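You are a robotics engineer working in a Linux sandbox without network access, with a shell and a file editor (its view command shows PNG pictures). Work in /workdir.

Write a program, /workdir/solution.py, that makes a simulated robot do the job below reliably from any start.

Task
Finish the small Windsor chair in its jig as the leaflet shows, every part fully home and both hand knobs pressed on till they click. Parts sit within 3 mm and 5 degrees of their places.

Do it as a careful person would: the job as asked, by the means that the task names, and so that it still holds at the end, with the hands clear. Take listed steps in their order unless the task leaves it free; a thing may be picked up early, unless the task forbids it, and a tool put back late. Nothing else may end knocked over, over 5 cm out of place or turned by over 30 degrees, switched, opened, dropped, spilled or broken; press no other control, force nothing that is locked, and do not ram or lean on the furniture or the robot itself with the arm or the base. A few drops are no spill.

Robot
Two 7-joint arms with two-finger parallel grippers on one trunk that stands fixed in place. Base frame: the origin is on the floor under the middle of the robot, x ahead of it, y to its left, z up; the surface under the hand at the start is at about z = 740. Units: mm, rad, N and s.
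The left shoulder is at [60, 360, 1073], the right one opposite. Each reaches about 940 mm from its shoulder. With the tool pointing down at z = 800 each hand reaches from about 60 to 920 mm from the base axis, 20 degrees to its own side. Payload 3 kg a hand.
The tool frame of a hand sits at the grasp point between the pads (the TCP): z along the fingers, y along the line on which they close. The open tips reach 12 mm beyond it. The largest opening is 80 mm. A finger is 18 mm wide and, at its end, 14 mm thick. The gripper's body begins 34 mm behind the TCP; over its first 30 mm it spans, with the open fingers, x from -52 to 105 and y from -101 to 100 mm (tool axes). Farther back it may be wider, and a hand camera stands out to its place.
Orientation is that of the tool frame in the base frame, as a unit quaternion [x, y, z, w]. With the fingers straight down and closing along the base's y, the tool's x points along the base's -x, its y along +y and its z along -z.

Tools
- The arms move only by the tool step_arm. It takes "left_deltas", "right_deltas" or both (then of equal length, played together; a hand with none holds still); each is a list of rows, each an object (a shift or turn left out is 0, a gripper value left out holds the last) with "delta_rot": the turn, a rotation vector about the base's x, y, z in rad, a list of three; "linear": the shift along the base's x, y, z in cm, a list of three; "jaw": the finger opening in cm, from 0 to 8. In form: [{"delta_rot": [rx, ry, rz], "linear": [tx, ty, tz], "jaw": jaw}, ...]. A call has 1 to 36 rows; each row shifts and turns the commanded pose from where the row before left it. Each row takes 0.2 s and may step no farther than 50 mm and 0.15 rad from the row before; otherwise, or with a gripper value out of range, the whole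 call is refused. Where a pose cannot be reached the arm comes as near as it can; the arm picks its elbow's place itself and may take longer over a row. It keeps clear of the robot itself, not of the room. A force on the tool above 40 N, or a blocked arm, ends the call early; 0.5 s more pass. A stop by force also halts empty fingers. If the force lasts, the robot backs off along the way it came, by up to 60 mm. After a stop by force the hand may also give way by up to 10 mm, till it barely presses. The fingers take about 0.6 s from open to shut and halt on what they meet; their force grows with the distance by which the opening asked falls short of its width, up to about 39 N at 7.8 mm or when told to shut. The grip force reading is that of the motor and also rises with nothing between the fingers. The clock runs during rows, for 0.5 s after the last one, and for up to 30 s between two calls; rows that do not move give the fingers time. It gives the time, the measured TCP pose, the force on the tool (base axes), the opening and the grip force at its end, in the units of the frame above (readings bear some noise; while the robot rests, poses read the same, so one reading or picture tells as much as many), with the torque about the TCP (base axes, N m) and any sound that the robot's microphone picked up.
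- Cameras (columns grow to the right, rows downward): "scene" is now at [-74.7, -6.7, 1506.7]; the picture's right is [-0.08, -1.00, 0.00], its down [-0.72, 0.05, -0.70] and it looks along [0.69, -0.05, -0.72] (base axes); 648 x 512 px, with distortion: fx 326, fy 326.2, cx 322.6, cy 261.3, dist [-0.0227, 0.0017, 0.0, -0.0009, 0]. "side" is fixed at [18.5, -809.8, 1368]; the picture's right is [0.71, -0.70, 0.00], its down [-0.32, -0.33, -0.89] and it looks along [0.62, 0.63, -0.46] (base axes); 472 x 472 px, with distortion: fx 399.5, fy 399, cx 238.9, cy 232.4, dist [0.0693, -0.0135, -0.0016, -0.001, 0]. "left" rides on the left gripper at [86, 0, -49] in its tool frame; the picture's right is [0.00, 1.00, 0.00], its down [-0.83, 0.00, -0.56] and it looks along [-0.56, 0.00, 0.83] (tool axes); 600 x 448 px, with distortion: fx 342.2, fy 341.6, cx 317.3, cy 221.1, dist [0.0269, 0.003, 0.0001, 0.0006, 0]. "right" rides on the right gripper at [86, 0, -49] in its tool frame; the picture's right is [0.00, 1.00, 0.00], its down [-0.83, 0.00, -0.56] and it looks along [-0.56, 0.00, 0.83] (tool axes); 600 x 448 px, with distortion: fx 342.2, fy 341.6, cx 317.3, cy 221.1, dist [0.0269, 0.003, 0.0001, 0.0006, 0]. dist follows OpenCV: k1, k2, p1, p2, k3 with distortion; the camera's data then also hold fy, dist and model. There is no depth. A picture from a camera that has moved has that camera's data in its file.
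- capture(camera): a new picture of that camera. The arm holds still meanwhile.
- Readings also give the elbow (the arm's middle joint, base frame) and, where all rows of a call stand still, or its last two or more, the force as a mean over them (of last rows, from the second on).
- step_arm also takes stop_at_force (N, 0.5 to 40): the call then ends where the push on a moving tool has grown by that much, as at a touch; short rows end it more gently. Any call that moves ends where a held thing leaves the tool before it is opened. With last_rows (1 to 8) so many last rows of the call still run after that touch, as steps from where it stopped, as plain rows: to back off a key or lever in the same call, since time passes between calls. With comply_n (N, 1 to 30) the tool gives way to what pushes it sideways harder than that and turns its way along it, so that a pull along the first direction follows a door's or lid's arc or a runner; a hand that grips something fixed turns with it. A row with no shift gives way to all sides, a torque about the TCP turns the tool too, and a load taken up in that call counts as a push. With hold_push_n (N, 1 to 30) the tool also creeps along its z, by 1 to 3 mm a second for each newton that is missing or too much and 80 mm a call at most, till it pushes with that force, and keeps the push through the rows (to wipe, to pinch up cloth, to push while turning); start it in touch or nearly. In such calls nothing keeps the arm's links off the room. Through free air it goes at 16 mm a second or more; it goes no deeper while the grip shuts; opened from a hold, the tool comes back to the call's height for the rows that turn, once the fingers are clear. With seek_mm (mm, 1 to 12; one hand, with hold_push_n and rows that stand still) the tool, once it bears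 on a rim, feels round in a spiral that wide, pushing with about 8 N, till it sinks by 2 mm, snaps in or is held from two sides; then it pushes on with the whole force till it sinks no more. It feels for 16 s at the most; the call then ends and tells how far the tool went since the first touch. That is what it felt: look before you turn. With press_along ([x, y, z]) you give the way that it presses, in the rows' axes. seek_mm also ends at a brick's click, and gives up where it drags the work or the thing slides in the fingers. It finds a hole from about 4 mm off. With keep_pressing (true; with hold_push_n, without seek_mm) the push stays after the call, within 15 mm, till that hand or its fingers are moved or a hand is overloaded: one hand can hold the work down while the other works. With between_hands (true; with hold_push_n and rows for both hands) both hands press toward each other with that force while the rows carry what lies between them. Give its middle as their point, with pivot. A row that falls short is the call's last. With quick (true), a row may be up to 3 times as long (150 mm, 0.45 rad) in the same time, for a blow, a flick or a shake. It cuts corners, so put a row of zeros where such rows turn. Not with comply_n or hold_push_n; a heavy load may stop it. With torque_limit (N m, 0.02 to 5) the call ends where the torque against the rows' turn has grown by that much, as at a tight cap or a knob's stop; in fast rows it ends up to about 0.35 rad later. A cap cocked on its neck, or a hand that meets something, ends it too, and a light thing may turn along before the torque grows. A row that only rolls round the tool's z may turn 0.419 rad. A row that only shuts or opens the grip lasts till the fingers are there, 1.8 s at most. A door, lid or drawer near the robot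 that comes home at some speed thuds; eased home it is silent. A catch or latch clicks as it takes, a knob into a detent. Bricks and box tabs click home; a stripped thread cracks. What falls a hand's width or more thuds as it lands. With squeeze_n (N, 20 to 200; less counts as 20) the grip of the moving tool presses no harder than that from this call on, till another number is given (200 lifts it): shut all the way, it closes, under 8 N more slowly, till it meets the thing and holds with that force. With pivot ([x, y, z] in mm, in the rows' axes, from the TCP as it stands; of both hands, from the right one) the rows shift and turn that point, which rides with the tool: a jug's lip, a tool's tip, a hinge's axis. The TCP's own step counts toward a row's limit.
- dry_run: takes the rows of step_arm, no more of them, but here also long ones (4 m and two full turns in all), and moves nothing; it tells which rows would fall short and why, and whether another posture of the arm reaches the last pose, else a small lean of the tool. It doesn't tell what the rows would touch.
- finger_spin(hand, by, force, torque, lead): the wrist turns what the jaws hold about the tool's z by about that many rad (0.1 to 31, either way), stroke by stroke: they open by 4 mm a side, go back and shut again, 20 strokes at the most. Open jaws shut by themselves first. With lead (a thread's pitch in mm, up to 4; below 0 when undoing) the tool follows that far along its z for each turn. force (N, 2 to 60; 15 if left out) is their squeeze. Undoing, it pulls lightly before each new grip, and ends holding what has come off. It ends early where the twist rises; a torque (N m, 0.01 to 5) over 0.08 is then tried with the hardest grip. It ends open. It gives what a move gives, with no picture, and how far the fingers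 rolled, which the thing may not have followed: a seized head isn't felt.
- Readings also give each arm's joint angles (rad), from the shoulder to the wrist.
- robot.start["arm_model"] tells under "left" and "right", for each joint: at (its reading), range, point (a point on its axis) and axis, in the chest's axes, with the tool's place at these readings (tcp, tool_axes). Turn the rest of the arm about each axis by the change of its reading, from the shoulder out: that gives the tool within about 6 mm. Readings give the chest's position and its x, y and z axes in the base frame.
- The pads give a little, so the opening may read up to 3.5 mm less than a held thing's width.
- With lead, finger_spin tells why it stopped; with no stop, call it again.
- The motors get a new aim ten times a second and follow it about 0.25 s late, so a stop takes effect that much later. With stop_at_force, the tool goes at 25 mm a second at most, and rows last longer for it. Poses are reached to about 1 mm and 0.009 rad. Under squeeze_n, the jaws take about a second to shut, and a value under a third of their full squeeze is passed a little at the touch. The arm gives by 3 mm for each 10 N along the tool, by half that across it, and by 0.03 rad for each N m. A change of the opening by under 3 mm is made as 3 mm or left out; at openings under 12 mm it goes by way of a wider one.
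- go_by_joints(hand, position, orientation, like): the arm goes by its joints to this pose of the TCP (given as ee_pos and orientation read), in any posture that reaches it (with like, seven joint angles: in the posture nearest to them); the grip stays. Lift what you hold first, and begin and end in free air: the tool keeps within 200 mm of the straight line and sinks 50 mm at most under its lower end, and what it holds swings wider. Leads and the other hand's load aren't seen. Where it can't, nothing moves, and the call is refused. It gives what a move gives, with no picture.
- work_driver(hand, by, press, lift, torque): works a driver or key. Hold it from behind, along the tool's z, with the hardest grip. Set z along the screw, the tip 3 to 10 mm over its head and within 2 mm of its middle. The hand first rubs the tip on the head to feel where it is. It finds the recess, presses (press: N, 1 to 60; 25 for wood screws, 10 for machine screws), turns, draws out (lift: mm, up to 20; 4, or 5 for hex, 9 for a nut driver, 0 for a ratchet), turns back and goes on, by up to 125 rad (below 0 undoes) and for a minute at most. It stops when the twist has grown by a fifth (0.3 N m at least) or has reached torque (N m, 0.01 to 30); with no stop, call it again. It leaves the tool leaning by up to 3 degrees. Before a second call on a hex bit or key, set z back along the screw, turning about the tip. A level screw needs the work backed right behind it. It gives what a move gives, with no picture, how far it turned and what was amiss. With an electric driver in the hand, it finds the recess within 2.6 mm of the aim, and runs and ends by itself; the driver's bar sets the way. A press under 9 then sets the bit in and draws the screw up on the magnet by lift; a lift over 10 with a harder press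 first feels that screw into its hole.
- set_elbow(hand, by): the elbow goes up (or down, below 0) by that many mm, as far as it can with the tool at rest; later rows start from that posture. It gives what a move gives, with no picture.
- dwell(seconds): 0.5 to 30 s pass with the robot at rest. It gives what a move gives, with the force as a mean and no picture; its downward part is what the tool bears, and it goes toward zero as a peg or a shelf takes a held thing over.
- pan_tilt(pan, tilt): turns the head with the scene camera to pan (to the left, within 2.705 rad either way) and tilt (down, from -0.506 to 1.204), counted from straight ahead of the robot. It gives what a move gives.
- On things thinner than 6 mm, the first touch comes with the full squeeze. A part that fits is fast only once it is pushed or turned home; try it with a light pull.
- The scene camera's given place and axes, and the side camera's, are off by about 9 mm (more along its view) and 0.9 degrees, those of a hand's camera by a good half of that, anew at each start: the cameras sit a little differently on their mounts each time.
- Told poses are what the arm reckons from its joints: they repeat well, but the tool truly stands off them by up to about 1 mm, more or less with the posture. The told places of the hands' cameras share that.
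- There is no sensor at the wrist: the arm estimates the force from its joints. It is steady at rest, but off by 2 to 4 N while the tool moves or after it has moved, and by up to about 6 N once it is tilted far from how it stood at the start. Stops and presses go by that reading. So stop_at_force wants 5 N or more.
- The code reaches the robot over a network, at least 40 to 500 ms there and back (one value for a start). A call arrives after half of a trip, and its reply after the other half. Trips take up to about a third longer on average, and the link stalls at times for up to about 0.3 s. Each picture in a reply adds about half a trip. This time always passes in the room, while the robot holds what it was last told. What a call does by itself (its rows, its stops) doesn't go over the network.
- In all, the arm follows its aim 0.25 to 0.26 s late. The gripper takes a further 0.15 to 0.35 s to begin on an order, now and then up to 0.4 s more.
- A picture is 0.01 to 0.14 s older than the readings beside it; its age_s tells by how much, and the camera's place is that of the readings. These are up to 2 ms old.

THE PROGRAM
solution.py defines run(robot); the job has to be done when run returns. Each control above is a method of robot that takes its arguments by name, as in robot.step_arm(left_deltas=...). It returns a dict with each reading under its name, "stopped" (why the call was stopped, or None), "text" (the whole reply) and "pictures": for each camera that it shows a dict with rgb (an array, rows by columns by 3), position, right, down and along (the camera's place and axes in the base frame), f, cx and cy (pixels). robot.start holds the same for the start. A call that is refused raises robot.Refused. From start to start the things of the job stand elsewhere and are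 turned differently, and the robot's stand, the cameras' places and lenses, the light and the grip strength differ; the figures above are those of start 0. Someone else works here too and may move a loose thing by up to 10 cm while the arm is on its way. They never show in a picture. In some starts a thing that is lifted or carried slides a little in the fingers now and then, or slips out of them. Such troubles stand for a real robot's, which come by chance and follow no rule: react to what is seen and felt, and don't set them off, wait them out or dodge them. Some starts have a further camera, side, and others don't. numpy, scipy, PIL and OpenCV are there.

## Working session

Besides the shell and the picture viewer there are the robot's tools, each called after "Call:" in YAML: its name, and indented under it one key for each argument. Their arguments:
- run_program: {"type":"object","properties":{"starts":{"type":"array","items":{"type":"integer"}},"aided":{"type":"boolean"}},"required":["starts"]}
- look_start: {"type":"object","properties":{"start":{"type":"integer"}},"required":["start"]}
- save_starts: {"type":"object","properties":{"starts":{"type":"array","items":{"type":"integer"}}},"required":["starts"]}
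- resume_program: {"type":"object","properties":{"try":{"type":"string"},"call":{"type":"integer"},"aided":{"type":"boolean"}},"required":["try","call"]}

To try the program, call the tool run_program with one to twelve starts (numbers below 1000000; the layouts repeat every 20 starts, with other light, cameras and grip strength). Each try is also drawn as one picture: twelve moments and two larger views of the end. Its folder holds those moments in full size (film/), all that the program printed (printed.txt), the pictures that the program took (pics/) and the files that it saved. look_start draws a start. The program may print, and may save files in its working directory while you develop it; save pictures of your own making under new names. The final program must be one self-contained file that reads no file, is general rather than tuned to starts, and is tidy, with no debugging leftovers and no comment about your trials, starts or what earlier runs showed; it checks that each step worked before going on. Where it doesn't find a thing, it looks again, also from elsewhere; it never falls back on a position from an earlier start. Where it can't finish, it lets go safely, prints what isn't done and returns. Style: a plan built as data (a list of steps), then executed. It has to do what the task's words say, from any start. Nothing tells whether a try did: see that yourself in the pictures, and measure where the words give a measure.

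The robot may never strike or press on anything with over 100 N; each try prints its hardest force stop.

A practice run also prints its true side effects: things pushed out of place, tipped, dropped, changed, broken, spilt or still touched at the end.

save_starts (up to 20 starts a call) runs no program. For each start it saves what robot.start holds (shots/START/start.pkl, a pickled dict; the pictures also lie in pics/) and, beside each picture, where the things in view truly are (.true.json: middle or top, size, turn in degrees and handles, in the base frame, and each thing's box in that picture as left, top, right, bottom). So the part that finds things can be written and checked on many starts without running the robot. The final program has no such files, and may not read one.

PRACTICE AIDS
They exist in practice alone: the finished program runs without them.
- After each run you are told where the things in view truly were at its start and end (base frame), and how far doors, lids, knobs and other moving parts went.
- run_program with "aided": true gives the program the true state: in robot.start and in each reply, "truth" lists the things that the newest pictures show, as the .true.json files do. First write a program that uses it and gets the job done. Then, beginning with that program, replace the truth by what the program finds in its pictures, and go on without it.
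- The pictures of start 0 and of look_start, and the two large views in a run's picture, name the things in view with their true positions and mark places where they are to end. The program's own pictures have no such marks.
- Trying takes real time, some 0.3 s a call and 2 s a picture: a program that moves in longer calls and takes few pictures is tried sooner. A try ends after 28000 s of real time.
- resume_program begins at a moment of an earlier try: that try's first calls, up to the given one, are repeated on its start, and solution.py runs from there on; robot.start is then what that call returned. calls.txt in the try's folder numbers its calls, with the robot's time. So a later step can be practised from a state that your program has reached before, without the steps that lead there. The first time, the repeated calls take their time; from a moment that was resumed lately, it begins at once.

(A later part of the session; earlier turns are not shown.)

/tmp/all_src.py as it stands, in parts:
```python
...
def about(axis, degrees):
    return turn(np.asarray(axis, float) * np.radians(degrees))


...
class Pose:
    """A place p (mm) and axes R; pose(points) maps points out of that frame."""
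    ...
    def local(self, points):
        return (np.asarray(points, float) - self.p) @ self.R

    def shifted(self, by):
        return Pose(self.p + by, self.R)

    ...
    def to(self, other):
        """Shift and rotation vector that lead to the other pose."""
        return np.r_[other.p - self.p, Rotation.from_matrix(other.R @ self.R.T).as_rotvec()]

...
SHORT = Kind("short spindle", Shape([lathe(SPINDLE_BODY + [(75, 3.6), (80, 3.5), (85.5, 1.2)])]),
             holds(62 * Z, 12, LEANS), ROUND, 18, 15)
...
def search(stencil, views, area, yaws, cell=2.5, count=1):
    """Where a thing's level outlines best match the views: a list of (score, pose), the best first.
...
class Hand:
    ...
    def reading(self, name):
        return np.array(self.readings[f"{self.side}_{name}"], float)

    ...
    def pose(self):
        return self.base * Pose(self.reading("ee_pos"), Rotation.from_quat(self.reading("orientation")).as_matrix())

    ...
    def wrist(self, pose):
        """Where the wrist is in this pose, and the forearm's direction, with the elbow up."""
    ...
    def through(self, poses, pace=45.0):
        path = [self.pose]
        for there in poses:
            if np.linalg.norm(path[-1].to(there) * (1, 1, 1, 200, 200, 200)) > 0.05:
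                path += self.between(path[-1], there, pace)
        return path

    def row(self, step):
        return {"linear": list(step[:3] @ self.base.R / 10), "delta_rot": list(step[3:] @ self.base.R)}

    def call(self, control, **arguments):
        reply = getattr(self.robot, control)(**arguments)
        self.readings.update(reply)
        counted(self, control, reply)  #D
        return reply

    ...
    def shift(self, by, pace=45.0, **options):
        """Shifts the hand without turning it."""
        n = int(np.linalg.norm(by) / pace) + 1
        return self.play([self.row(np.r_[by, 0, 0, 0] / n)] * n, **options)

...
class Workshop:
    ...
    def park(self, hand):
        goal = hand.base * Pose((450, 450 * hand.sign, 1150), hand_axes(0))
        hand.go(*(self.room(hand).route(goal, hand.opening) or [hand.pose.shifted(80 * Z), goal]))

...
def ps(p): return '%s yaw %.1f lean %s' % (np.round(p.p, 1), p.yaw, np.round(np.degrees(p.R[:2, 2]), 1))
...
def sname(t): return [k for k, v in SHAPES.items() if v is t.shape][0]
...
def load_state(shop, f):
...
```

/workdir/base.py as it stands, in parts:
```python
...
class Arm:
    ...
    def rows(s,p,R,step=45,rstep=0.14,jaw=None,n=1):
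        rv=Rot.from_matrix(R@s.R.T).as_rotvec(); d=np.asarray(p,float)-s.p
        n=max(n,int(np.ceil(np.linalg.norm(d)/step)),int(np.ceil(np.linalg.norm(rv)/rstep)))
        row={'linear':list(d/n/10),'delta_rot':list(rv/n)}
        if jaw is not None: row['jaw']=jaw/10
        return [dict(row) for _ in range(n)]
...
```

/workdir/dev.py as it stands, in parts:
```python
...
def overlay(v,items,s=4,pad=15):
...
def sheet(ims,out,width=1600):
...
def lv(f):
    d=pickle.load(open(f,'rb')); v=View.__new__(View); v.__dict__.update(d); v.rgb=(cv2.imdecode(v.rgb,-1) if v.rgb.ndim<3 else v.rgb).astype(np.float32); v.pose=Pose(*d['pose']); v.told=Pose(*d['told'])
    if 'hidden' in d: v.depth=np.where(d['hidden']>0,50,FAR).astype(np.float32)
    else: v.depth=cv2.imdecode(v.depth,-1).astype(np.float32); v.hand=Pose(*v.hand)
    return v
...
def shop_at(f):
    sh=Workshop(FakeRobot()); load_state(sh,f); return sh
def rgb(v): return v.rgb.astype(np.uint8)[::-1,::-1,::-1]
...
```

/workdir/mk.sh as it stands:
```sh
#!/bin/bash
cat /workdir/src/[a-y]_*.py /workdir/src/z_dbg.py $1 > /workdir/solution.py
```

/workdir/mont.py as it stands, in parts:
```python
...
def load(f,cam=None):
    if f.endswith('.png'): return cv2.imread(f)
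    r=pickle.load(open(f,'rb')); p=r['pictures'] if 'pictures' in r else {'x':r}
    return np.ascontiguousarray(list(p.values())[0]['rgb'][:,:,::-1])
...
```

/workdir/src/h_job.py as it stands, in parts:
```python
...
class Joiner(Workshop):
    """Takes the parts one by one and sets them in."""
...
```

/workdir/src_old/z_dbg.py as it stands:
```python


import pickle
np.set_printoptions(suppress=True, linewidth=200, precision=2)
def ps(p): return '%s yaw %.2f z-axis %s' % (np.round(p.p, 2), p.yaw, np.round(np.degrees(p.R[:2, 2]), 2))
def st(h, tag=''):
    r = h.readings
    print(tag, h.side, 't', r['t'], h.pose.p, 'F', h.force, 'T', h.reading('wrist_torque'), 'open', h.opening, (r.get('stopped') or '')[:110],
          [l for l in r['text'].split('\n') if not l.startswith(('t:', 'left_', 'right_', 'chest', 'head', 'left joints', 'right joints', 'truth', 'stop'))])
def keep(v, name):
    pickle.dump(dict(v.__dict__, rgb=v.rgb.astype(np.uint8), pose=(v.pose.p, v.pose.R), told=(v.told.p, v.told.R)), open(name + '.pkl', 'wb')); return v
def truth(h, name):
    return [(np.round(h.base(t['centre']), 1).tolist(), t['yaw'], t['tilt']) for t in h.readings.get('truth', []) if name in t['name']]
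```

View /workdir/runs/017_start101/film.png

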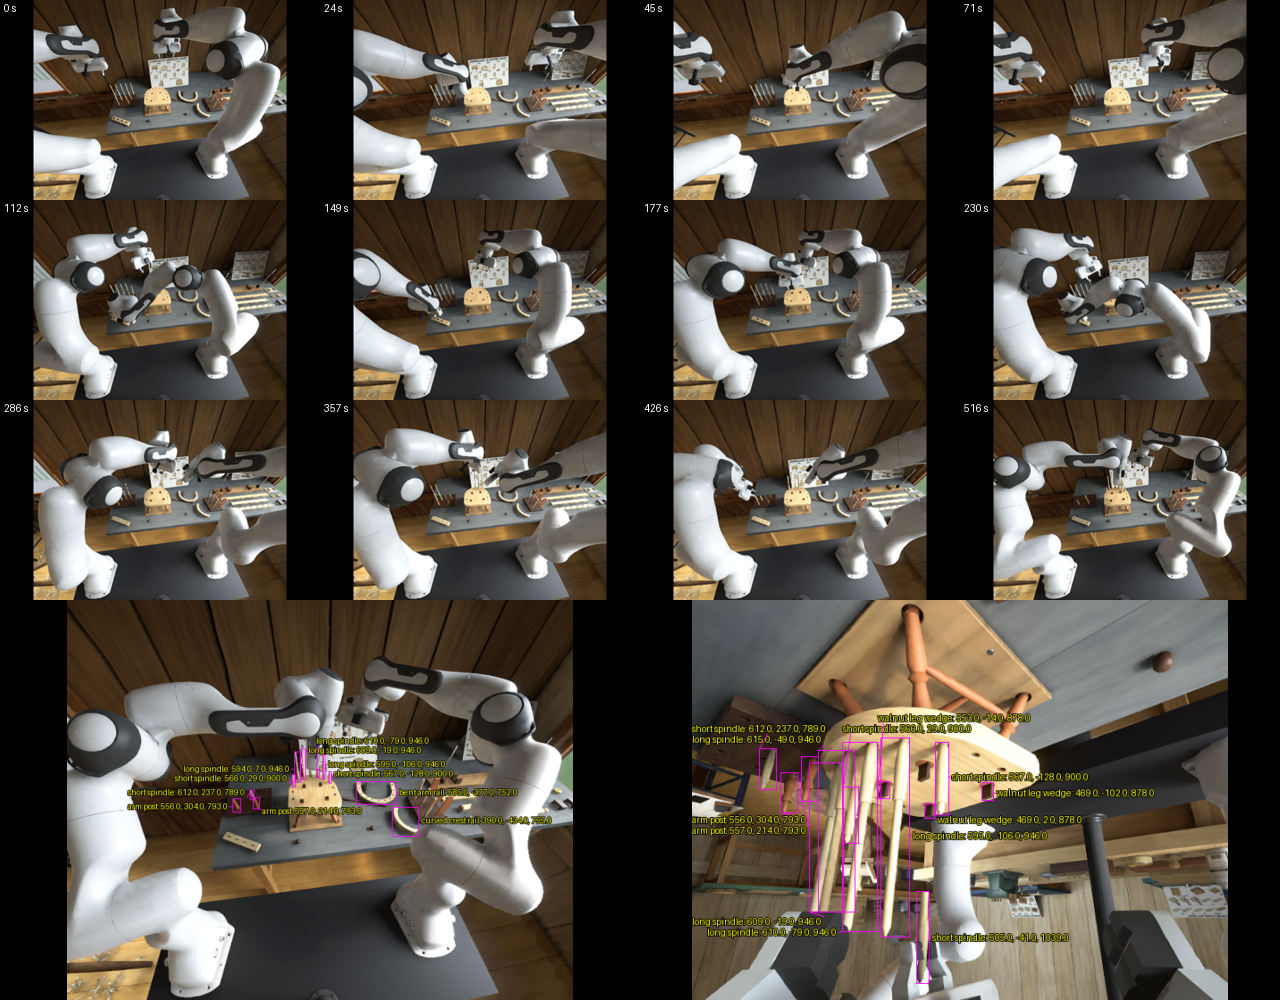

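```bash
cd /workdir && cat > t.py <<'E'
import pickle,numpy as np,glob
np.set_printoptions(suppress=True,linewidth=200,precision=2)
for st in (101,104,107):
  print(st)
  for f in sorted(glob.glob(f'runs/017_start{st}/state*.pkl')):
    r=pickle.load(open(f,'rb'))['readings']
    print(f[-7:-4],np.array(r['left_joint angles']),np.array(r['left_elbow']).round(),'|',np.array(r['right_joint angles']),np.array(r['right_elbow']).round())
E
python3 t.py
```

```text
101
057 [-0.28 -0.5   0.04  2.37  0.02  1.28 -0.25] [ -15.  334. 1390.] | [-0.05 -0.51 -0.15  2.37 -0.08  1.28 -0.16] [ -23. -368. 1389.]
081 [ 0.25  0.65  0.25  1.2   0.23  1.47 -2.02] [ 301.  276. 1277.] | [ 0.01  0.28  0.5   2.14 -0.18  0.77  0.64] [ 217. -318. 1356.]
108 [0.51 0.48 0.12 1.75 0.07 1.1  0.58] [ 247.  244. 1315.] | [ 0.15  0.66  0.11  1.24  0.4   1.61 -2.25] [ 314. -313. 1273.]
129 [ 0.68  0.51 -0.33  1.51  0.67  1.49 -2.25] [ 250.  240. 1310.] | [ 0.87  0.06 -0.31  2.42  0.03  0.68  0.55] [ 141. -302. 1384.]
146 [ 0.59  0.4  -0.36  1.67  0.6   1.51 -2.39] [ 237.  277. 1334.] | [ 0.93  0.21 -0.21  2.21  0.07  0.74  0.68] [ 160. -254. 1365.]
171 [ 0.94  0.54 -0.3   1.35  0.16  1.27 -0.06] [ 216.  189. 1303.] | [ 1.15 -0.71 -1.04  2.65 -0.28  0.52 -0.71] [  53. -549. 1339.]
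189 [ 0.83  0.43 -0.23  1.55  0.25  1.06 -0.87] [ 212.  221. 1327.] | [ 0.35 -0.41  0.33  2.65 -0.54  0.46  1.12] [   1. -352. 1394.]
208 [ 0.91  0.37 -0.33  1.66  0.23  0.99 -0.55] [ 196.  230. 1340.] | [ 0.92 -0.46 -0.55  2.74 -0.2   0.25 -0.16] [  47. -448. 1387.]
230 [ 1.03  0.3  -0.47  1.78  0.19  0.92 -0.21] [ 177.  239. 1353.] | [ 1.14 -0.46 -0.77  2.67 -0.11  0.3  -0.43] [  76. -464. 1382.]
249 [ 1.03  0.22 -0.47  1.88  0.11  0.9  -0.01] [ 164.  259. 1366.] | [ 1.33 -0.48 -0.94  2.6  -0.05  0.36 -0.65] [ 100. -476. 1376.]
270 [ 1.89  1.37 -1.46  1.62  0.8   1.02  1.  ] [  42.   39. 1128.] | [ 2.12 -0.85 -1.81  1.7  -0.26  1.37 -1.75] [ 259. -532. 1266.]
288 [ 2.24 -1.24 -1.63  2.27 -1.91  0.79  0.94] [ 312.  544. 1171.] | [ 1.33 -0.44 -0.89  2.68 -0.02  0.26 -0.63] [ 102. -461. 1381.]
104
057 [-0.31 -0.5   0.07  2.37  0.04  1.27 -0.26] [ -15.  330. 1389.] | [-0.27 -0.5   0.03  2.37  0.02  1.28 -0.24] [ -16. -336. 1390.]
081 [ 0.17  0.73  0.34  1.25  0.4   1.08 -1.5 ] [ 321.  288. 1256.] | [-0.02  0.55  0.33  1.7  -0.23  0.95  0.4 ] [ 293. -338. 1301.]
100 [ 0.14  0.63  0.23  1.38  0.51  1.11 -1.65] [ 306.  307. 1282.] | [ 0.11  0.62  0.3   1.59 -0.19  0.99  0.47] [ 303. -308. 1284.]
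120 [ 0.19  0.61  0.27  1.37  0.47  1.18 -1.68] [ 297.  291. 1287.] | [ 0.05  0.3   0.23  2.08 -0.09  0.78  0.33] [ 230. -333. 1351.]
148 [ 0.85  0.74 -0.23  1.37  0.15  1.1   0.6 ] [ 253.  166. 1252.] | [ 0.58 -0.37 -0.2   2.78  0.58  0.19 -0.88] [  36. -396. 1397.]
174 [ 0.52 -0.63 -0.61  2.35 -0.35  1.34  0.09] [ -31.  466. 1368.] | [-0.01  0.27  0.24  1.95 -0.18  0.4   0.17] [ 221. -342. 1357.]
196 [ 0.56 -0.65 -0.64  2.35 -0.38  1.35  0.11] [ -32.  476. 1364.] | [ 0.54  0.68 -0.24  1.16 -0.38  1.42  1.83] [ 293. -242. 1269.]
218 [ 0.41  0.84  0.27  1.13  0.61  0.57 -1.11] [ 315.  225. 1226.] | [ 0.69 -0.12 -0.43  2.45 -0.02  0.21 -0.08] [ 110. -363. 1396.]
238 [ 0.82  0.75 -0.33  1.26  0.71  0.56 -0.71] [ 266.  180. 1251.] | [ 0.9  -0.06 -0.67  2.33  0.61  0.4  -0.99] [ 128. -357. 1392.]
260 [ 1.    0.72 -0.57  1.34  0.5   0.66 -0.19] [ 238.  164. 1263.] | [ 0.83  0.09 -0.73  2.11  0.81  0.76 -1.49] [ 162. -330. 1382.]
107
057 [-0.51 -0.52  0.24  2.37  0.13  1.28 -0.34] [  -6.  301. 1387.] | [-0.09 -0.5  -0.11  2.37 -0.06  1.28 -0.17] [ -21. -362. 1389.]
078 [ 0.07  0.65  0.55  1.62 -0.38  0.99  0.74] [ 304.  299. 1282.] | [ 0.58 -0.12 -0.    2.56  0.53  0.13 -0.62] [  97. -336. 1397.]
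100 [-0.09  0.56  0.59  1.78 -0.38  0.93  0.69] [ 290.  334. 1304.] | [ 0.54 -0.01  0.12  2.46  0.25  0.1  -0.28] [ 121. -312. 1390.]
122 [-0.05  0.52  0.74  1.9  -0.44  0.9   0.89] [ 273.  316. 1316.] | [ 0.49 -0.34  0.1   2.64  0.17  0.44 -0.25] [  30. -367. 1398.]
148 [-0.39  0.39  0.89  2.13 -0.42  0.8   0.76] [ 240.  365. 1345.] | [ 0.45 -0.17  0.32  2.64  0.07  0.09  0.01] [  69. -327. 1398.]
173 [-0.1   0.65  0.85  1.43 -0.55  1.11  0.28] [ 301.  323. 1291.] | [ 0.69 -0.02 -0.38  2.25  0.73  0.57 -1.29] [ 133. -339. 1391.]
193 [-0.2   0.75  0.95  1.34 -0.5   1.21 -0.68] [ 319.  344. 1271.] | [ 0.64 -0.01 -0.01  2.28 -0.67  0.41  1.01] [ 124. -313. 1390.]
213 [-0.23  0.65  0.88  1.45 -0.44  1.11 -0.39] [ 301.  352. 1293.] | [ 0.61 -0.01 -0.05  2.33 -0.11  0.23  0.14] [ 129. -317. 1389.]
233 [-0.25  0.54  0.81  1.57 -0.39  1.04 -0.07] [ 279.  354. 1315.] | [ 0.56  0.06 -0.04  2.21  0.56  0.37 -0.82] [ 147. -309. 1384.]
253 [-0.25  0.39  0.72  1.72 -0.34  0.94  0.23] [ 247.  351. 1341.] | [ 0.46  0.17 -0.03  2.01  0.72  0.65 -1.3 ] [ 182. -302. 1370.]
274 [ 1.65  1.28 -1.39  1.59  0.68  0.96  1.05] [ 117.   48. 1151.] | [ 0.13  0.75 -0.02  1.07  0.54  1.58 -2.05] [ 335. -327. 1247.]
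294 [ 0.82  0.32 -0.41  2.1   1.41  0.26 -1.53] [ 201.  256. 1349.] | [ 0.52  0.11  0.06  2.2   0.72  0.38 -1.08] [ 157. -298. 1379.]
313 [ 1.18  0.67 -0.72  1.55  0.47  1.09  0.17] [ 204.  155. 1283.] | [ 0.17  0.29 -0.08  1.82  0.67  1.17 -1.96] [ 228. -337. 1352.]
333 [ 1.16  0.34 -0.82  2.07  0.38  0.69 -0.23] [ 179.  238. 1352.] | [ 0.33  0.22  0.02  1.92  0.71  0.92 -1.64] [ 202. -310. 1363.]
356 [ 1.21  0.52 -0.66  1.71  0.34  1.02 -0.26] [ 182.  178. 1316.] | [ 0.34 -0.36  0.12  2.7   0.84  0.36 -1.14] [  24. -362. 1398.]
376 [ 1.24  0.28 -0.88  2.08  0.28  0.9  -0.14] [ 164.  251. 1363.] | [ 0.44 -0.01  0.16  2.31  0.79  0.47 -1.27] [ 126. -314. 1390.]
404 [ 0.67  0.48 -0.94  1.35  0.92  1.74 -1.96] [ 250.  295. 1330.] | [ 0.46  0.63  0.39  1.5  -0.53  0.92  1.07] [ 269. -221. 1283.]
425 [ 0.74 -0.39 -0.12  2.65  0.01  0.29 -0.1 ] [  34.  396. 1397.] | [ 0.31  0.31  0.25  1.89 -0.08  0.94  0.6 ] [ 219. -288. 1349.]
451 [ 0.62 -0.71 -0.42  2.83 -0.02  0.45 -0.47] [ -42.  474. 1362.] | [ 0.11  0.75  0.89  1.54 -0.89  1.04  1.25] [ 304. -269. 1270.]
475 [ 0.35  0.71  0.35  1.06 -0.5   1.5   1.87] [ 298.  241. 1262.] | [-0.69  1.15  1.72  1.26 -0.71  1.51 -0.97] [ 330. -478. 1214.]
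```

```bash
cd /workdir && cat > stats.py <<'E'
import re,glob,sys,collections,numpy as np
S=collections.defaultdict(lambda:collections.defaultdict(list))
for f in sorted(glob.glob(f'runs/{sys.argv[1]}_*/log.txt')):
    kind=None; st=f.split('/')[1]
    for l in open(f):
        m=re.search(r'== (\D+) \d',l)
        if m: kind=m.group(1); S[kind]['n'].append(1); name=l.split('== ')[1][:22]
        if not kind: continue
        if 'in hand' in l:
            sh=float(l.split('in hand ')[1].split()[0]); mv=np.array(re.search(r'moved \[([^\]]*)\]',l).group(1).split(),float)
            S[kind]['share'].append(sh); S[kind]['mv'].append(mv)
            if sh<0.5 or abs(mv[2])>2 or np.abs(mv[:2]).max()>2.5 or np.abs(mv[3:]).max()>2: print(st,name,l[:6],sh,mv)
        if 'lowered' in l: S[kind]['low'].append(float(l.split('lowered ')[1].split()[0]))
        if 'pushed' in l: S[kind]['push'].append(float(l.split('} ')[1].split()[0]))
        if 'seek_mm' in l and 'pushed' in l: print(st,name,l.strip()[:100])
        if '] set' in l:
            S[kind]['set'].append(float(l.split('set ')[1].split()[0])); S[kind]['off'].append(np.array(re.search(r'off \[([^\]]*)\]',l).group(1).split(),float))
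np.set_printoptions(suppress=True,linewidth=200,precision=2)
q=lambda a: np.percentile(a,[0,10,50,90,100]) if len(a) else None
for k,d in S.items():
    print(k,len(d['n']),'share',q(d['share']),'low',q(d['low']),'push',q(d['push']),'\n   set',q(d['set']),'offz',q([o[2] for o in d['off']]),'offxy',q([np.hypot(*o[:2]) for o in d['off']]))
E
python3 stats.py 017
```

```text
017_start100 wedge 3 of 4 left cost [117 1 0.95 [ 1.5   0.29  0.38  0.78 -2.81 -0.12]
017_start100 wedge 4 of 4 left cost [142 2 0.98 [ 2.7   0.14 -1.2   0.02 -0.62 -0.18]
017_start100 long spindle 2 of 5 le [190 2 0.87 [-0.32 -0.33 -4.    0.01  0.23 -0.  ]
017_start100 short spindle 2 of 4 l [292 469s cpu54] pushed {'seek_mm': 4} 7.05 [ 1.3 -1.3 -1.2] 10.60
017_start100 hand knob 1 of 2 right [414 6 0.74 [-0.94 -0.43  2.25 -0.3  -1.52 -0.  ]
017_start100 crest rail 1 of 1 righ [462 7 0.87 [-0.51 -3.51 -0.17 -0.31  0.26  1.36]
017_start101 wedge 2 of 4 left cost [92 15 0.93 [-0.62 -0.47  0.25 -0.15 -2.44  0.41]
017_start101 long spindle 2 of 5 le [181 3 0.76 [ 0.05 -1.17 -8.25 -0.22  0.13  0.  ]
017_start102 short spindle 1 of 4 l [261 379s cpu45] pushed {'seek_mm': 4} 1.15 [-0.2  0.9  0.8] 10.60
017_start102 hand knob 1 of 2 right [405 6 0.62 [-1.02 -0.01  2.62  0.92 -0.77  0.  ]
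017_start103 wedge 1 of 4 right cos [71 11 1.0 [ 0.18  0.62  0.13  0.32 -2.28 -0.36]
017_start103 wedge 4 of 4 left cost [139 2 0.49 [-0.84  1.94 -3.01  0.71 -0.65 -0.38]
017_start103 wedge 4 of 4 left cost [146 219s cpu28] pushed {'seek_mm': 4} -0.48 [-2.4   1.31  0.4 ] 13.60
017_start103 hand knob 1 of 2 right [411 6 0.72 [-1.51  0.09  2.56 -0.29 -1.14 -0.  ]
017_start104 wedge 4 of 4 left cost [133 2 0.96 [ 0.82 -0.7   0.26 -1.72 -2.05  0.65]
017_start105 wedge 2 of 4 right cos [97 16 0.97 [ 1.05  0.66  0.53  0.36 -3.14 -0.33]
017_start105 wedge 3 of 4 right cos [123 2 0.97 [ 0.11  0.53  0.61 -0.   -3.28 -0.04]
017_start105 wedge 4 of 4 right cos [149 2 0.87 [-0.32 -0.4   0.71 -0.42 -3.4   0.16]
017_start105 long spindle 1 of 5 le [180 2 0.9 [-0.09  1.21 -2.02  0.26 -0.02  0.  ]
017_start105 short spindle 1 of 4 l [284 477s cpu46] pushed {'seek_mm': 4} 13.85 [-0.   1.1  8.6] 10.90
017_start105 short spindle 1 of 4 l [287 4 0.63 [ 0.11 -0.08  2.2   0.04 -0.5   0.  ]
017_start105 short spindle 1 of 4 l [294 506s cpu46] pushed {'seek_mm': 4} 13.02 [ 1.  -0.3  9. ] 11.10
017_start105 short spindle 1 of 4 l [297 5 0.69 [ 0.09  0.21  3.15  0.23 -0.52 -0.  ]
017_start105 short spindle 1 of 4 l [304 535s cpu47] pushed {'seek_mm': 4} 13.72 [-1.69 -2.31  8.  ] 11.10
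017_start107 wedge 4 of 4 left cost [135 1 0.92 [ 2.69  0.43 -1.4  -0.27 -0.28  0.13]
017_start107 short spindle 1 of 4 l [270 378s cpu42] pushed {'seek_mm': 4} 0.53 [ 0.3 -1.8  3.2] 10.50
017_start107 hand knob 1 of 2 right [418 6 0.61 [-1.29  0.59  2.77 -0.97 -0.11  0.  ]
017_start108 wedge 1 of 4 right cos [72 13 0.99 [-0.6   1.21  0.44  0.42 -2.41 -0.21]
017_start108 wedge 2 of 4 right cos [91 15 0.88 [-0.48  0.81  0.64  0.46 -2.57 -0.43]
017_start108 wedge 3 of 4 right cos [116 1 0.97 [ 0.15  1.49  0.19  1.24 -2.54 -0.38]
017_start108 wedge 4 of 4 right cos [139 2 0.97 [-0.01 -0.02  1.06 -1.23 -2.71  0.1 ]
017_start108 short spindle 1 of 4 l [262 4 0.56 [ 2.75  2.07 -5.35 -0.64  0.66 -0.  ]
017_start108 short spindle 1 of 4 l [266 4 0.55 [ 0.4   0.09  2.19 -0.22  0.2  -0.  ]
017_start108 short spindle 1 of 4 l [272 466s cpu46] pushed {'seek_mm': 4} 12.00 [-0.3 -0.3  9.3] 10.90
017_start108 short spindle 3 of 4 l [321 557s cpu55] pushed {'seek_mm': 4} 0.66 [-2.4 -1.2  2.8] 10.70
017_start108 hand knob 1 of 2 right [426 7 0.74 [-1.81  0.8   2.5  -0.09 -1.23 -0.  ]
017_start109 wedge 4 of 4 left cost [133 1 0.97 [ 1.08 -0.29  0.46 -0.7  -2.38  0.02]
017_start110 wedge 1 of 4 left cost [74 13 0.9 [-0.19  0.07  0.78 -0.08 -2.06  0.41]
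017_start110 wedge 2 of 4 left cost [100 1 0.89 [-0.03 -0.57  0.81 -0.75 -2.75  0.95]
017_start110 wedge 3 of 4 right cos [123 2 0.88 [ 2.72  0.12 -0.99  0.36 -0.57  0.08]
017_start110 wedge 4 of 4 right cos [147 2 0.82 [ 2.86 -0.63 -0.86  1.03 -0.64 -0.5 ]
017_start111 wedge 3 of 4 left cost [119 2 1.0 [-0.    0.22  0.44  0.47 -2.91 -0.01]
wedge 47 share [0.49 0.86 0.96 1.   1.  ] low [-1.37 -0.95  0.07 10.53 11.67] push [-1.86 -1.45 -0.65  0.2   6.69] 
   set [0.58 0.86 0.94 0.98 1.  ] offz [-1.9  -1.48 -0.46 -0.13  4.5 ] offxy [0.01 0.17 0.65 1.43 1.76]
long spindle 55 share [0.76 0.81 0.92 0.97 0.99] low [-2.07 -1.26 -0.53  0.22 15.82] push [-8.6  -1.48 -0.68  0.15  0.5 ] 
   set [0.77 0.85 0.92 0.97 0.99] offz [-1.15 -0.9  -0.48  0.1   0.84] offxy [0.01 0.29 0.53 1.08 1.61]
short spindle 37 share [0.54 0.61 0.75 0.91 0.94] low [-1.73 -0.44 12.59 18.25 19.16] push [-1.91 -1.1   0.46 16.3  18.98] 
   set [0.36 0.7  0.85 0.91 0.95] offz [-0.78  0.11  0.8   2.95  7.37] offxy [0.17 0.29 0.65 1.52 2.06]
arm post 16 share [0.54 0.62 0.66 0.74 0.75] low [-0.62 -0.61  0.16 15.94 19.26] push [-0.94 -0.86 -0.4   0.95  1.25] 
   set [0.7  0.74 0.79 0.84 0.84] offz [-0.48 -0.32  0.18  1.04  1.81] offxy [0.21 0.26 0.49 0.97 1.13]
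arm rail 8 share [0.87 0.87 0.9  0.92 0.94] low [-0.54 -0.5   0.07  0.73  0.91] push [-0.96 -0.72 -0.21  0.42  0.7 ] 
   set [0.81 0.83 0.87 0.91 0.93] offz [-1.24 -0.85  0.23  0.74  0.79] offxy [0.16 0.23 0.7  1.58 2.01]
hand knob 12 share [0.61 0.61 0.73 0.77 0.81] low [1.53 1.59 2.17 2.59 2.94] push [-0.65 -0.49  0.24  1.08  1.33] 
   set [0.67 0.69 0.73 0.76 0.78] offz [0.71 2.25 3.09 3.7  4.  ] offxy [0.42 0.45 2.   2.77 3.69]
crest rail 4 share [0.86 0.86 0.87 0.93 0.94] low [0.13 0.15 0.26 0.35 0.38] push [-1.35 -1.3  -1.08 -0.85 -0.8 ] 
   set [0.91 0.91 0.92 0.93 0.93] offz [-0.31 -0.23  0.07  0.37  0.45] offxy [0.73 0.75 0.82 0.89 0.91]
```

```bash
cd /workdir && sed -n '/short spindle 1 of 4/,$p' runs/017_start105/log.txt | cut -c1-230 | head -40
```

```text
[266 420s cpu44] == short spindle 1 of 4 left cost 2.70 tilt 40 [ 0.  0. 62.] az -106 30
[269 431s cpu44] before grip 0.90 [-1.1  -1.45 -0.02] p269
[273 438s cpu44] gripped left [115.31 334.37 -67.16] F [ 0.8 -1.5  1.1] T [ 0.18  0.1  -0.13] open 10.50
[274 439s cpu44] lifted left [115.42 334.45 -27.26] F [ 0.8 -0.7  1.4] T [ 0.02  0.22 -0.19] open 10.50
[277 448s cpu45]   anchor 0.81 [ 0.62 -0.32  1.33] p276
[277 448s cpu45]   anchor 1.00 [ 0.38  0.08 -0.29] p277
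[277 448s cpu46] in hand 0.62 [ 57.4 -76.8  18. ] yaw 30.2 lean [1.3 0.9] moved [ 1.02  1.55 -1.89 -0.63  1.47  0.  ] [0.7588235139846802, 0.23743146657943726]
[282 456s cpu46]   ! left step_arm [ 53.72 -81.22  62.21] F [-1.4 -0.   1.1] open 10.50 ["stopped in row 11 (left hand): FORCE"]
[282 456s cpu46] lowered 16.53 [-1.4 -0.   1.1]
[283 460s cpu46] pushed {} 16.45 [-2.5   1.29 14.6 ] 10.50
[284 477s cpu46]   ! left step_arm [ 53.43 -81.82  59.51] F [-0.   1.1  8.6] open 10.90 ['the left tool went since the first touch: [-0.2, -0.4, -2.4]']
[284 477s cpu46] pushed {'seek_mm': 4} 13.85 [-0.   1.1  8.6] 10.90
[287 478s cpu46]   anchor 0.83 [ 0.48 -0.27  1.11] p286
[287 478s cpu46]   anchor 1.00 [ 0.42  0.16 -0.18] p287
[287 478s cpu46] in hand 0.63 [ 55.7 -79.9  14. ] yaw 30.0 lean [-0.5 -0.1] moved [ 0.11 -0.08  2.2   0.04 -0.5   0.  ] [0.7393972277641296, 0.28870704770088196]
[292 486s cpu46]   ! left step_arm [ 54.22 -80.22  59.31] F [-0.5 -0.9  2. ] open 10.90 ["stopped in row 11 (left hand): FORCE"]
[292 486s cpu46] lowered 15.81 [-0.5 -0.9  2. ]
[293 489s cpu46] pushed {} 15.71 [-0.8   0.29 15.1 ] 10.90
[294 506s cpu46]   ! left step_arm [ 53.52 -80.82  56.51] F [ 1.  -0.3  9. ] open 11.10 ['the left tool went since the first touch: [-0.9, -0.5, -2.7]']
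[294 506s cpu46] pushed {'seek_mm': 4} 13.02 [ 1.  -0.3  9. ] 11.10
[297 507s cpu46]   anchor 0.83 [ 0.57 -0.56  0.81] p296
[297 507s cpu46]   anchor 1.00 [ 0.35  0.06 -0.31] p297
[297 507s cpu47] in hand 0.69 [ 55.5 -79.3  14.4] yaw 30.2 lean [-0.6 -0.1] moved [ 0.09  0.21  3.15  0.23 -0.52 -0.  ] [0.7823607325553894, 0.4327252209186554]
[302 515s cpu47]   ! left step_arm [ 53.92 -81.52  56.61] F [-0.5 -0.7  2.4] open 11.10 ["stopped in row 11 (left hand): FORCE"]
[302 515s cpu47] lowered 16.25 [-0.5 -0.7  2.4]
[303 518s cpu47] pushed {} 16.15 [-2.    0.39 14.9 ] 11.10
[304 535s cpu47]   ! left step_arm [ 53.53 -81.72  54.11] F [-1.69 -2.31  8.  ] open 11.10 ['the left tool went since the first touch: [-0.5, 0.0, -2.5]']
[304 535s cpu47] pushed {'seek_mm': 4} 13.72 [-1.69 -2.31  8.  ] 11.10
[305 536s cpu47] TROUBLE Traceback (most recent call last):
  File "solution.py", line 1288, in run
    shop.do(step); save_state(shop,k+1)
    ~~~~~~~^^^^^^
  File "solution.py", line 1237, in do
    self.put(grasp)
    ~~~~~~~~^^^^^^^
  File "solution.py", line 1221, in put
    raise Trouble(f"the {kind.name} won't go in")
<run_path>.Trouble: the short spindle won't go in
```

```bash
cd /workdir && cat > t.py <<'E'
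from dev import *
d='runs/017_start105/'
P=Pose((55.7,-79.9,14.),about(Z,30))
ims=[]
for n in (286,287):
    v=lv(d+f'p{n}.pkl'); ims.append(rgb(v))
for n in (286,287):
    v=lv(d+f'p{n}.pkl'); print(v.pose.p, v.pose.R[:,2]); ims.append(overlay(v,[(SHORT.shape,P)],5,30))
sheet(ims,'v/a.png',1250)
E
python3 t.py
```

```text
[ -32.26 -123.25   54.05] [ 0.84  0.49 -0.24]
[ 191.71 -325.48  152.71] [-0.47  0.8  -0.38]
```

View /workdir/v/a.png

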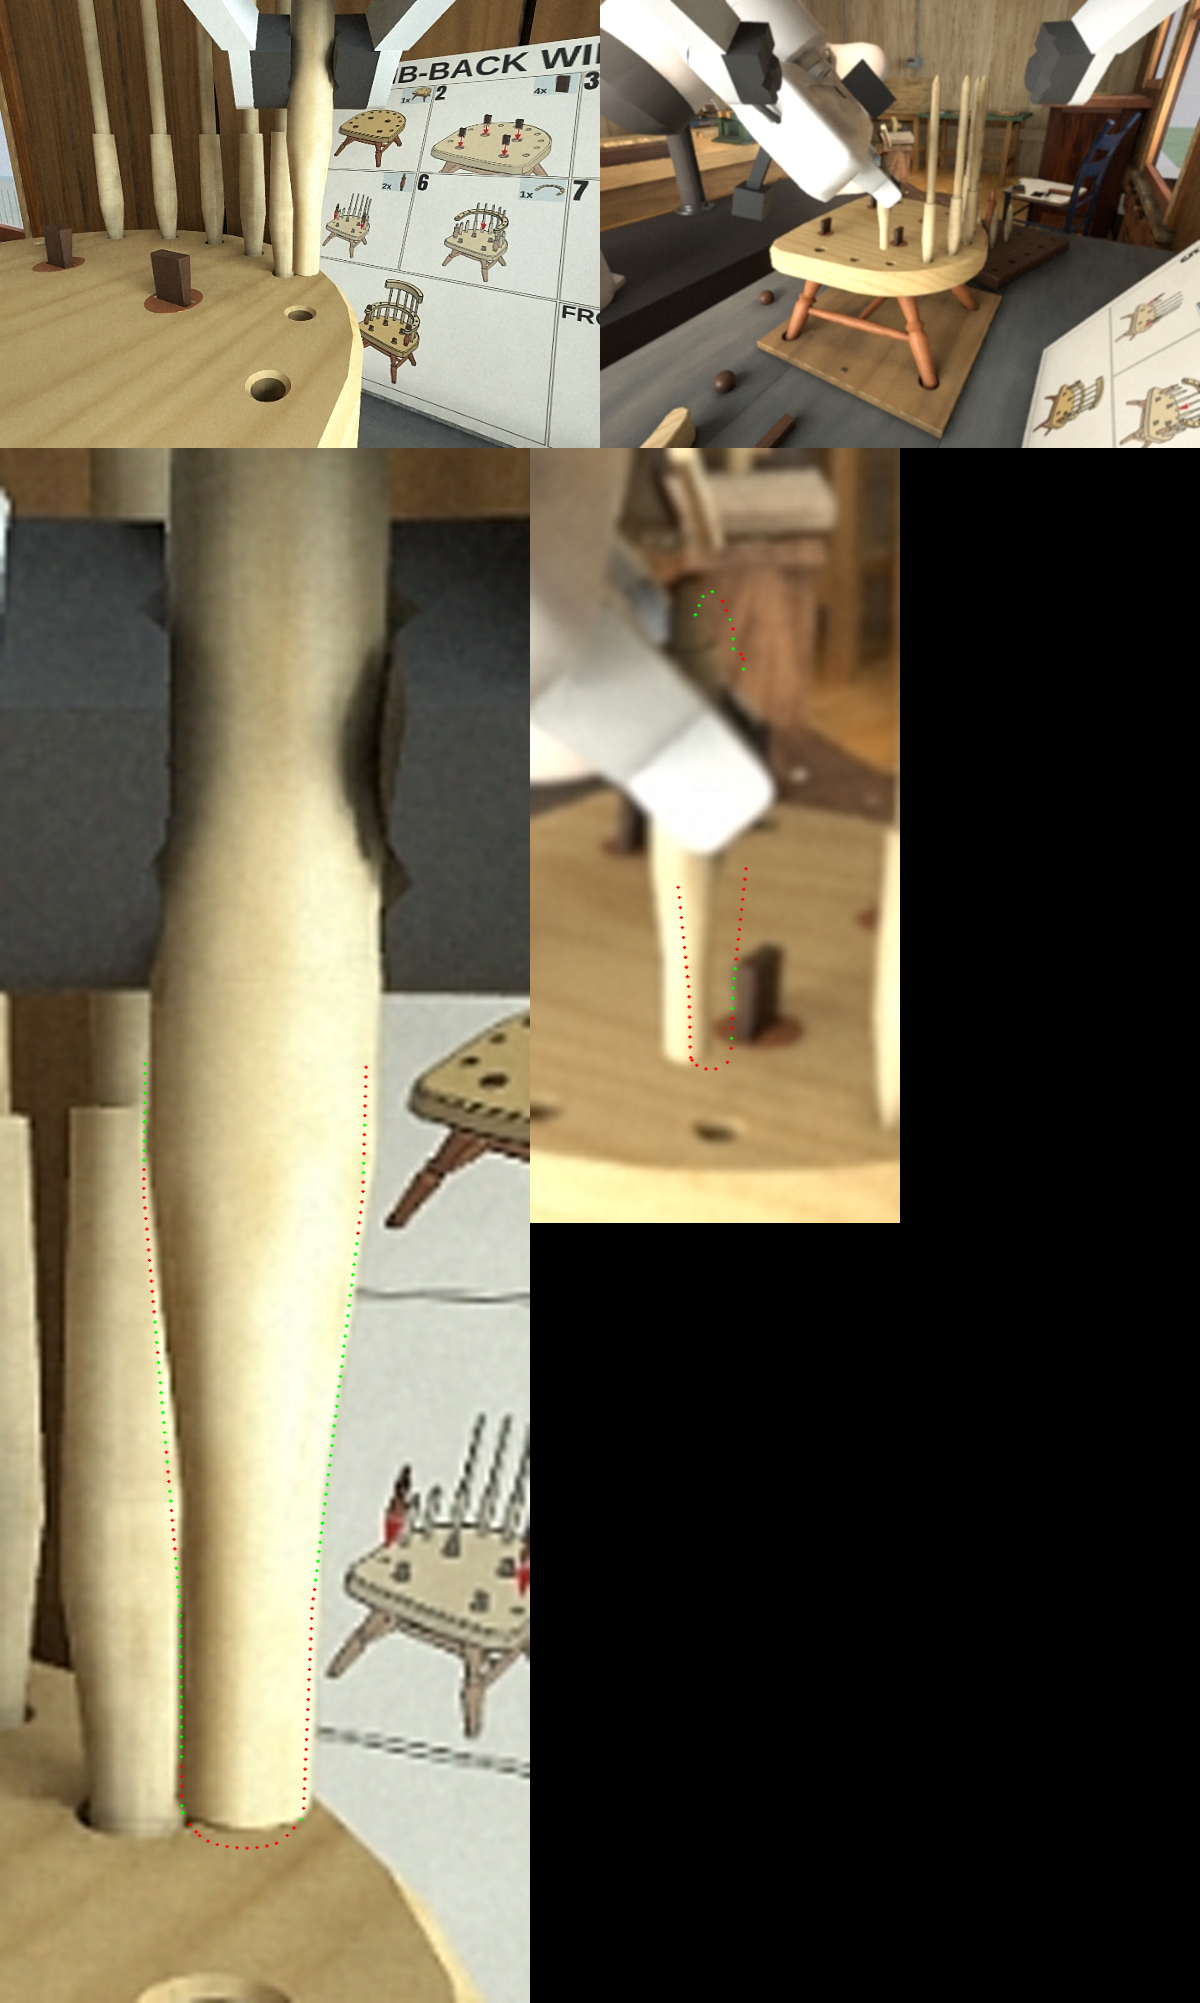

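```bash
cd /workdir && for s in 108 109 110 111; do echo "== $s"; grep -v "anchor" runs/017_start$s/log.txt | sed '/TROUBLE/,$d' | tail -6 | cut -c1-260; done; grep -A6 "leaflet" runs/017_start111/log.txt | cut -c1-200;  grep "arm rail\|inspect" runs/017_start110/log.txt | tail -4| cut -c1-200
```

```text
== 108
[458 789s cpu72] pushed {} -0.47 [-3.4 -3.6 17.2] 19.80
[462 792s cpu72] set 0.72 [-21.5  87.5  72. ] yaw -0.0 lean [-0.1 -0.1] off [-1.53 -0.55  3.03]
[462 792s cpu72] STATE 18
[467 805s cpu73] inspect crest rail 0.98 [-117.2 -482.8 -135. ] yaw 92.6 lean [-0.  0.] [-0.35  0.89 -0.  ] ['p465', 'p467']
[467 805s cpu73] == crest rail 1 of 1 left cost 7.80 tilt 30 [ 96.39 -35.79  18.  ] az -21 -114
[470 814s cpu74] before grip 0.00 [0. 0. 0.] p470
== 109
[402 581s cpu64] set 0.81 [ 0.3 -0.1 55.7] yaw 0.2 lean [-0.2 -0.3] off [ 0.33 -0.13 -0.25]
[402 581s cpu64] STATE 16
[407 593s cpu65] inspect hand knob 0.62 [-147.6 -198.6 -135. ] yaw -4.2 lean [0. 0.] [ 0.52 -1.69  0.  ] ['p405', 'p407']
[407 593s cpu66] == hand knob 1 of 2 left cost 1.36 tilt 0 [ 0.  0. 14.] az -64 0
[410 600s cpu66] before grip 0.73 [ 0.5  -0.61  0.38] p410
[413 604s cpu66] gripped left [-148.1  -198.76 -121.61] F [-0.8  0.1  1.3] T [-0.12 -0.01 -0.04] open 0.00
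== 110
[392 701s cpu67]   ! right step_arm [  10.82 -337.68  -87.92] F [ 2.5 -1.5  1.1] open 35.40 ['the right forearm leant on something, up to 27 N', 'stops so far: 1', 'stopped in row 1 (right hand): the arm was blocked; the commanded pose is now the measured one'
[393 702s cpu67]   ! right step_arm [  10.72 -337.58  -88.42] F [ 1.8 -1.9  1.7] open 35.40 ['the right forearm leant on something, up to 34 N', 'hardest press of base, trunk or arm so far: 34 N', 'stops so far: 1']
[394 703s cpu67]   ! right step_arm [  12.02 -337.47  -88.72] F [ 1.  -1.7  1.2] open 35.40 ['the right forearm leant on something, up to 42 N', 'hardest press of base, trunk or arm so far: 41 N', 'stops so far: 2', 'stopped in row 1 (right hand): the arm was 
[395 704s cpu67]   ! right step_arm [  11.32 -337.67  -89.32] F [ 1.4 -2.1  0.2] open 35.40 ['the right forearm leant on something, up to 31 N', 'hardest press of base, trunk or arm so far: 41 N', 'stops so far: 2']
[396 705s cpu67]   ! right step_arm [  12.42 -337.77  -89.62] F [ 1.8 -0.9  0.7] open 35.40 ['the right forearm leant on something, up to 43 N', 'hardest press of base, trunk or arm so far: 42 N', 'stops so far: 3', 'stopped in row 2 (right hand): the arm was 
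[397 706s cpu67]   ! right step_arm [  11.2  -337.88  -48.22] F [ 2.2 -1.4  0.2] open 35.40 ['the right forearm leant on something, up to 4 N', 'hardest press of base, trunk or arm so far: 42 N', 'stops so far: 3']
== 111
[416 733s cpu73] pushed {} 0.43 [-2.7 -1.8 18.4] 19.40
[420 736s cpu73] set 0.76 [-22.1 -87.5  72.5] yaw -0.0 lean [-0.2 -0. ] off [-2.11  0.48  3.5 ]
[420 736s cpu73] STATE 17
[424 745s cpu74] inspect hand knob 0.60 [-150.7 -363.7 -135. ] yaw 1.2 lean [ 0. -0.] [0.37 0.03 0.  ] ['p422', 'p424']
[424 745s cpu74] == hand knob 2 of 2 right cost 1.04 tilt 0 [ 0.  0. 14.] az -19 0
[427 751s cpu74] before grip 0.00 [0. 0. 0.] p427
[57 87s cpu16] leaflet 0.91 [ 240. -230.    0.] yaw -3.0 lean [0. 0.]
[57 87s cpu17] seek [(0.65, [-54, -524, -135], 0), (0.46, [-54, -507, -135], 0), (0.41, [-30, -524, -135], 0)]
[57 87s cpu19] seek [(0.65, [8, -271, -135], 0), (0.49, [-225, -447, -135], -180), (0.48, [-224, -510, -135], -180)]
[57 87s cpu20] seek [(0.83, [-151, -364, -135], 5), (0.79, [-162, -78, -135], 5), (0.53, [-162, -68, -135], 0)]
[57 87s cpu20] STATE 0
[61 110s cpu20] inspect wedge 0.96 [-110.8  251.4 -130. ] yaw 1.0 lean [-0.  0.] [ 0.49  0.57 -0.  ] ['p059', 'p061']
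[61 110s cpu20] inspect wedge 0.90 [-111.9  291.4 -130. ] yaw 2.3 lean [-0.  0.] [ 0.53  0.57 -0.  ] ['p059', 'p061']
[162 284s cpu32] inspect arm post 0.86 [  57.7  325.1 -129. ] yaw -3.0 lean [ 0. -0.] [-0.19 -0.01  0.  ] ['p160', 'p162']
[388 690s cpu65] inspect arm rail 0.98 [  86.8 -285.2 -128.1] yaw -80.6 lean [4.1 0.1] [0.21 0.06 0.26] ['p386', 'p388']
[388 690s cpu67] == arm rail 1 of 1 right cost 3.45 tilt 30 [ 38.78 -85.     7.  ] az -66 15
<run_path>.Lost: the fingers met something on their way to the arm rail
```

```bash
cd /workdir && ls runs/017_start110/film; cat > t.py <<'E'
from dev import *
import pickle
ims=[cv2.imread(f) for f in sorted(glob.glob('runs/017_start110/film/*'))[-1:]]
ims.append(cv2.imread('runs/017_start110/film.png')[600:,640:])
ims.append(rgb(lv('runs/017_start109/p410.pkl')));ims.append(rgb(lv('runs/017_start111/p427.pkl')))
sheet(ims,'v/a.png',1300)
sh=shop_at(sorted(glob.glob('runs/017_start110/state*'))[-1])
for t in sh.things: 
    if not t.home: print(sname(t),ps(t.pose))
E
python3 t.py; grep elbow runs/017_start109/log.txt
```

```text
00_0s.png
01_24s.png
02_58s.png
03_83s.png
04_120s.png
05_171s.png
06_215s.png
07_305s.png
08_379s.png
09_467s.png
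10_646s.png
11_707s.png
SEAT [0. 0. 0.] yaw 0.0 lean [0. 0.]
JIG [0. 0. 0.] yaw 0.0 lean [0. 0.]
RAIL [  86.6 -285.3 -128.4] yaw -80.6 lean [ 4.  -0.1]
CREST [-157.4 -294.3 -135. ] yaw -2.0 lean [0. 0.]
BLOCK [-122.5  334.2 -135. ] yaw 142.7 lean [-0. -0.]
RACK [ 105.6  272.5 -135. ] yaw -8.6 lean [ 0. -0.]
LEAFLET [ 232.5 -227.5 -135. ] yaw -3.0 lean [0. 0.]
OTHER_KIT [ -54.2 -525.5 -135. ] yaw -0.2 lean [-0. -0.]
REST [   6.8 -280.1 -135. ] yaw 0.0 lean [ 0. -0.]
KNOB [-161.  -288.3 -135. ] yaw 0.0 lean [0. 0.]
KNOB [-144.    34.7 -135. ] yaw 0.0 lean [0. 0.]
[267 382s cpu46]   elbow left [ 113.1   38.1 1092.2] [-1.48 -1.47  1.72  1.33  0.77  1.15  1.23]
```

View /workdir/v/a.png

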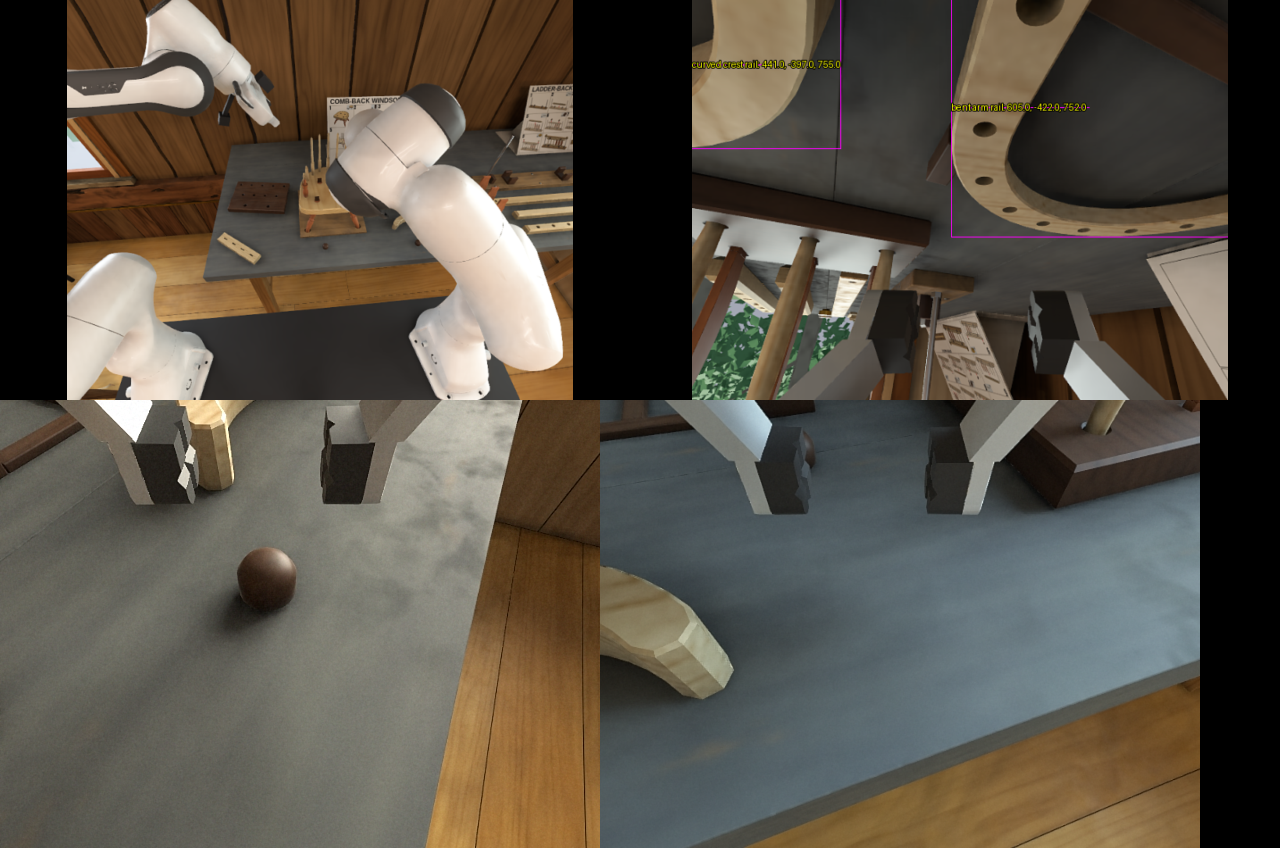

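```bash
cd /workdir && cat > /tmp/xe.py <<'E'
def run(robot):
    shop=Joiner(robot); load_state(shop,'/workdir/runs/017_start101/state288.pkl')
    L,R=shop.hands
    def show(h,tag): print(tag,h.side,round(h.readings['t'],1),h.pose.p,h.reading('joint angles'),h.reading('elbow'))
    def pic(n): 
        r=robot.capture(camera='scene'); pickle.dump((r['pictures']['scene'],{k:v for k,v in L.readings.items() if k!='pictures'}),open(n,'wb'))
    show(L,'start'); show(R,'start'); pic('s0.pkl')
    path=L.through([L.pose.shifted(50*Z),L.pose.shifted(50*Z-300*Y)]); rows=[L.row(a.to(b)) for a,b in zip(path,path[1:])]
    r=robot.dry_run(left_deltas=rows); print({k:v for k,v in r.items()})
    r=robot.dry_run(left_deltas=rows[:1]); print({k:v for k,v in r.items()})
    r=robot.dry_run(left_deltas=[L.row(np.r_[500,0,0,0,0,0])]); print({k:v for k,v in r.items()})
    L.shift(80*Z)
    for h in (L,R):
        r=h.call('set_elbow',hand=h.side,by=400); print([l for l in r['text'].split('\n') if not l.startswith(('left_','right_','chest','head'))],r['stopped']); show(h,'elbow')
    pic('s1.pkl')
    for h in (L,R):
        w=h.base.local(h.wrist(h.pose)[0])-(60,360*h.sign,1073); q=h.reading('joint angles'); q[0]=-h.sign*np.arctan2(w[1],w[0]); q[2]=0; q[1]=0.2
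        print('pred',h.base.local(h.wrist(h.pose)[0]),q)
        r=h.call('go_by_joints',hand=h.side,position=list(h.reading('ee_pos')),orientation=list(h.reading('orientation')),like=list(q)); print([l for l in r['text'].split('\n') if not l.startswith(('left_','right_','chest','head'))],r['stopped']); show(h,'joints')
        r=h.call('set_elbow',hand=h.side,by=400); show(h,'elbow')
    pic('s2.pkl')
    shop.park(R); shop.park(L); pic('s3.pkl')
E
./mk.sh /tmp/xe.py
```

```text
(no output)
```

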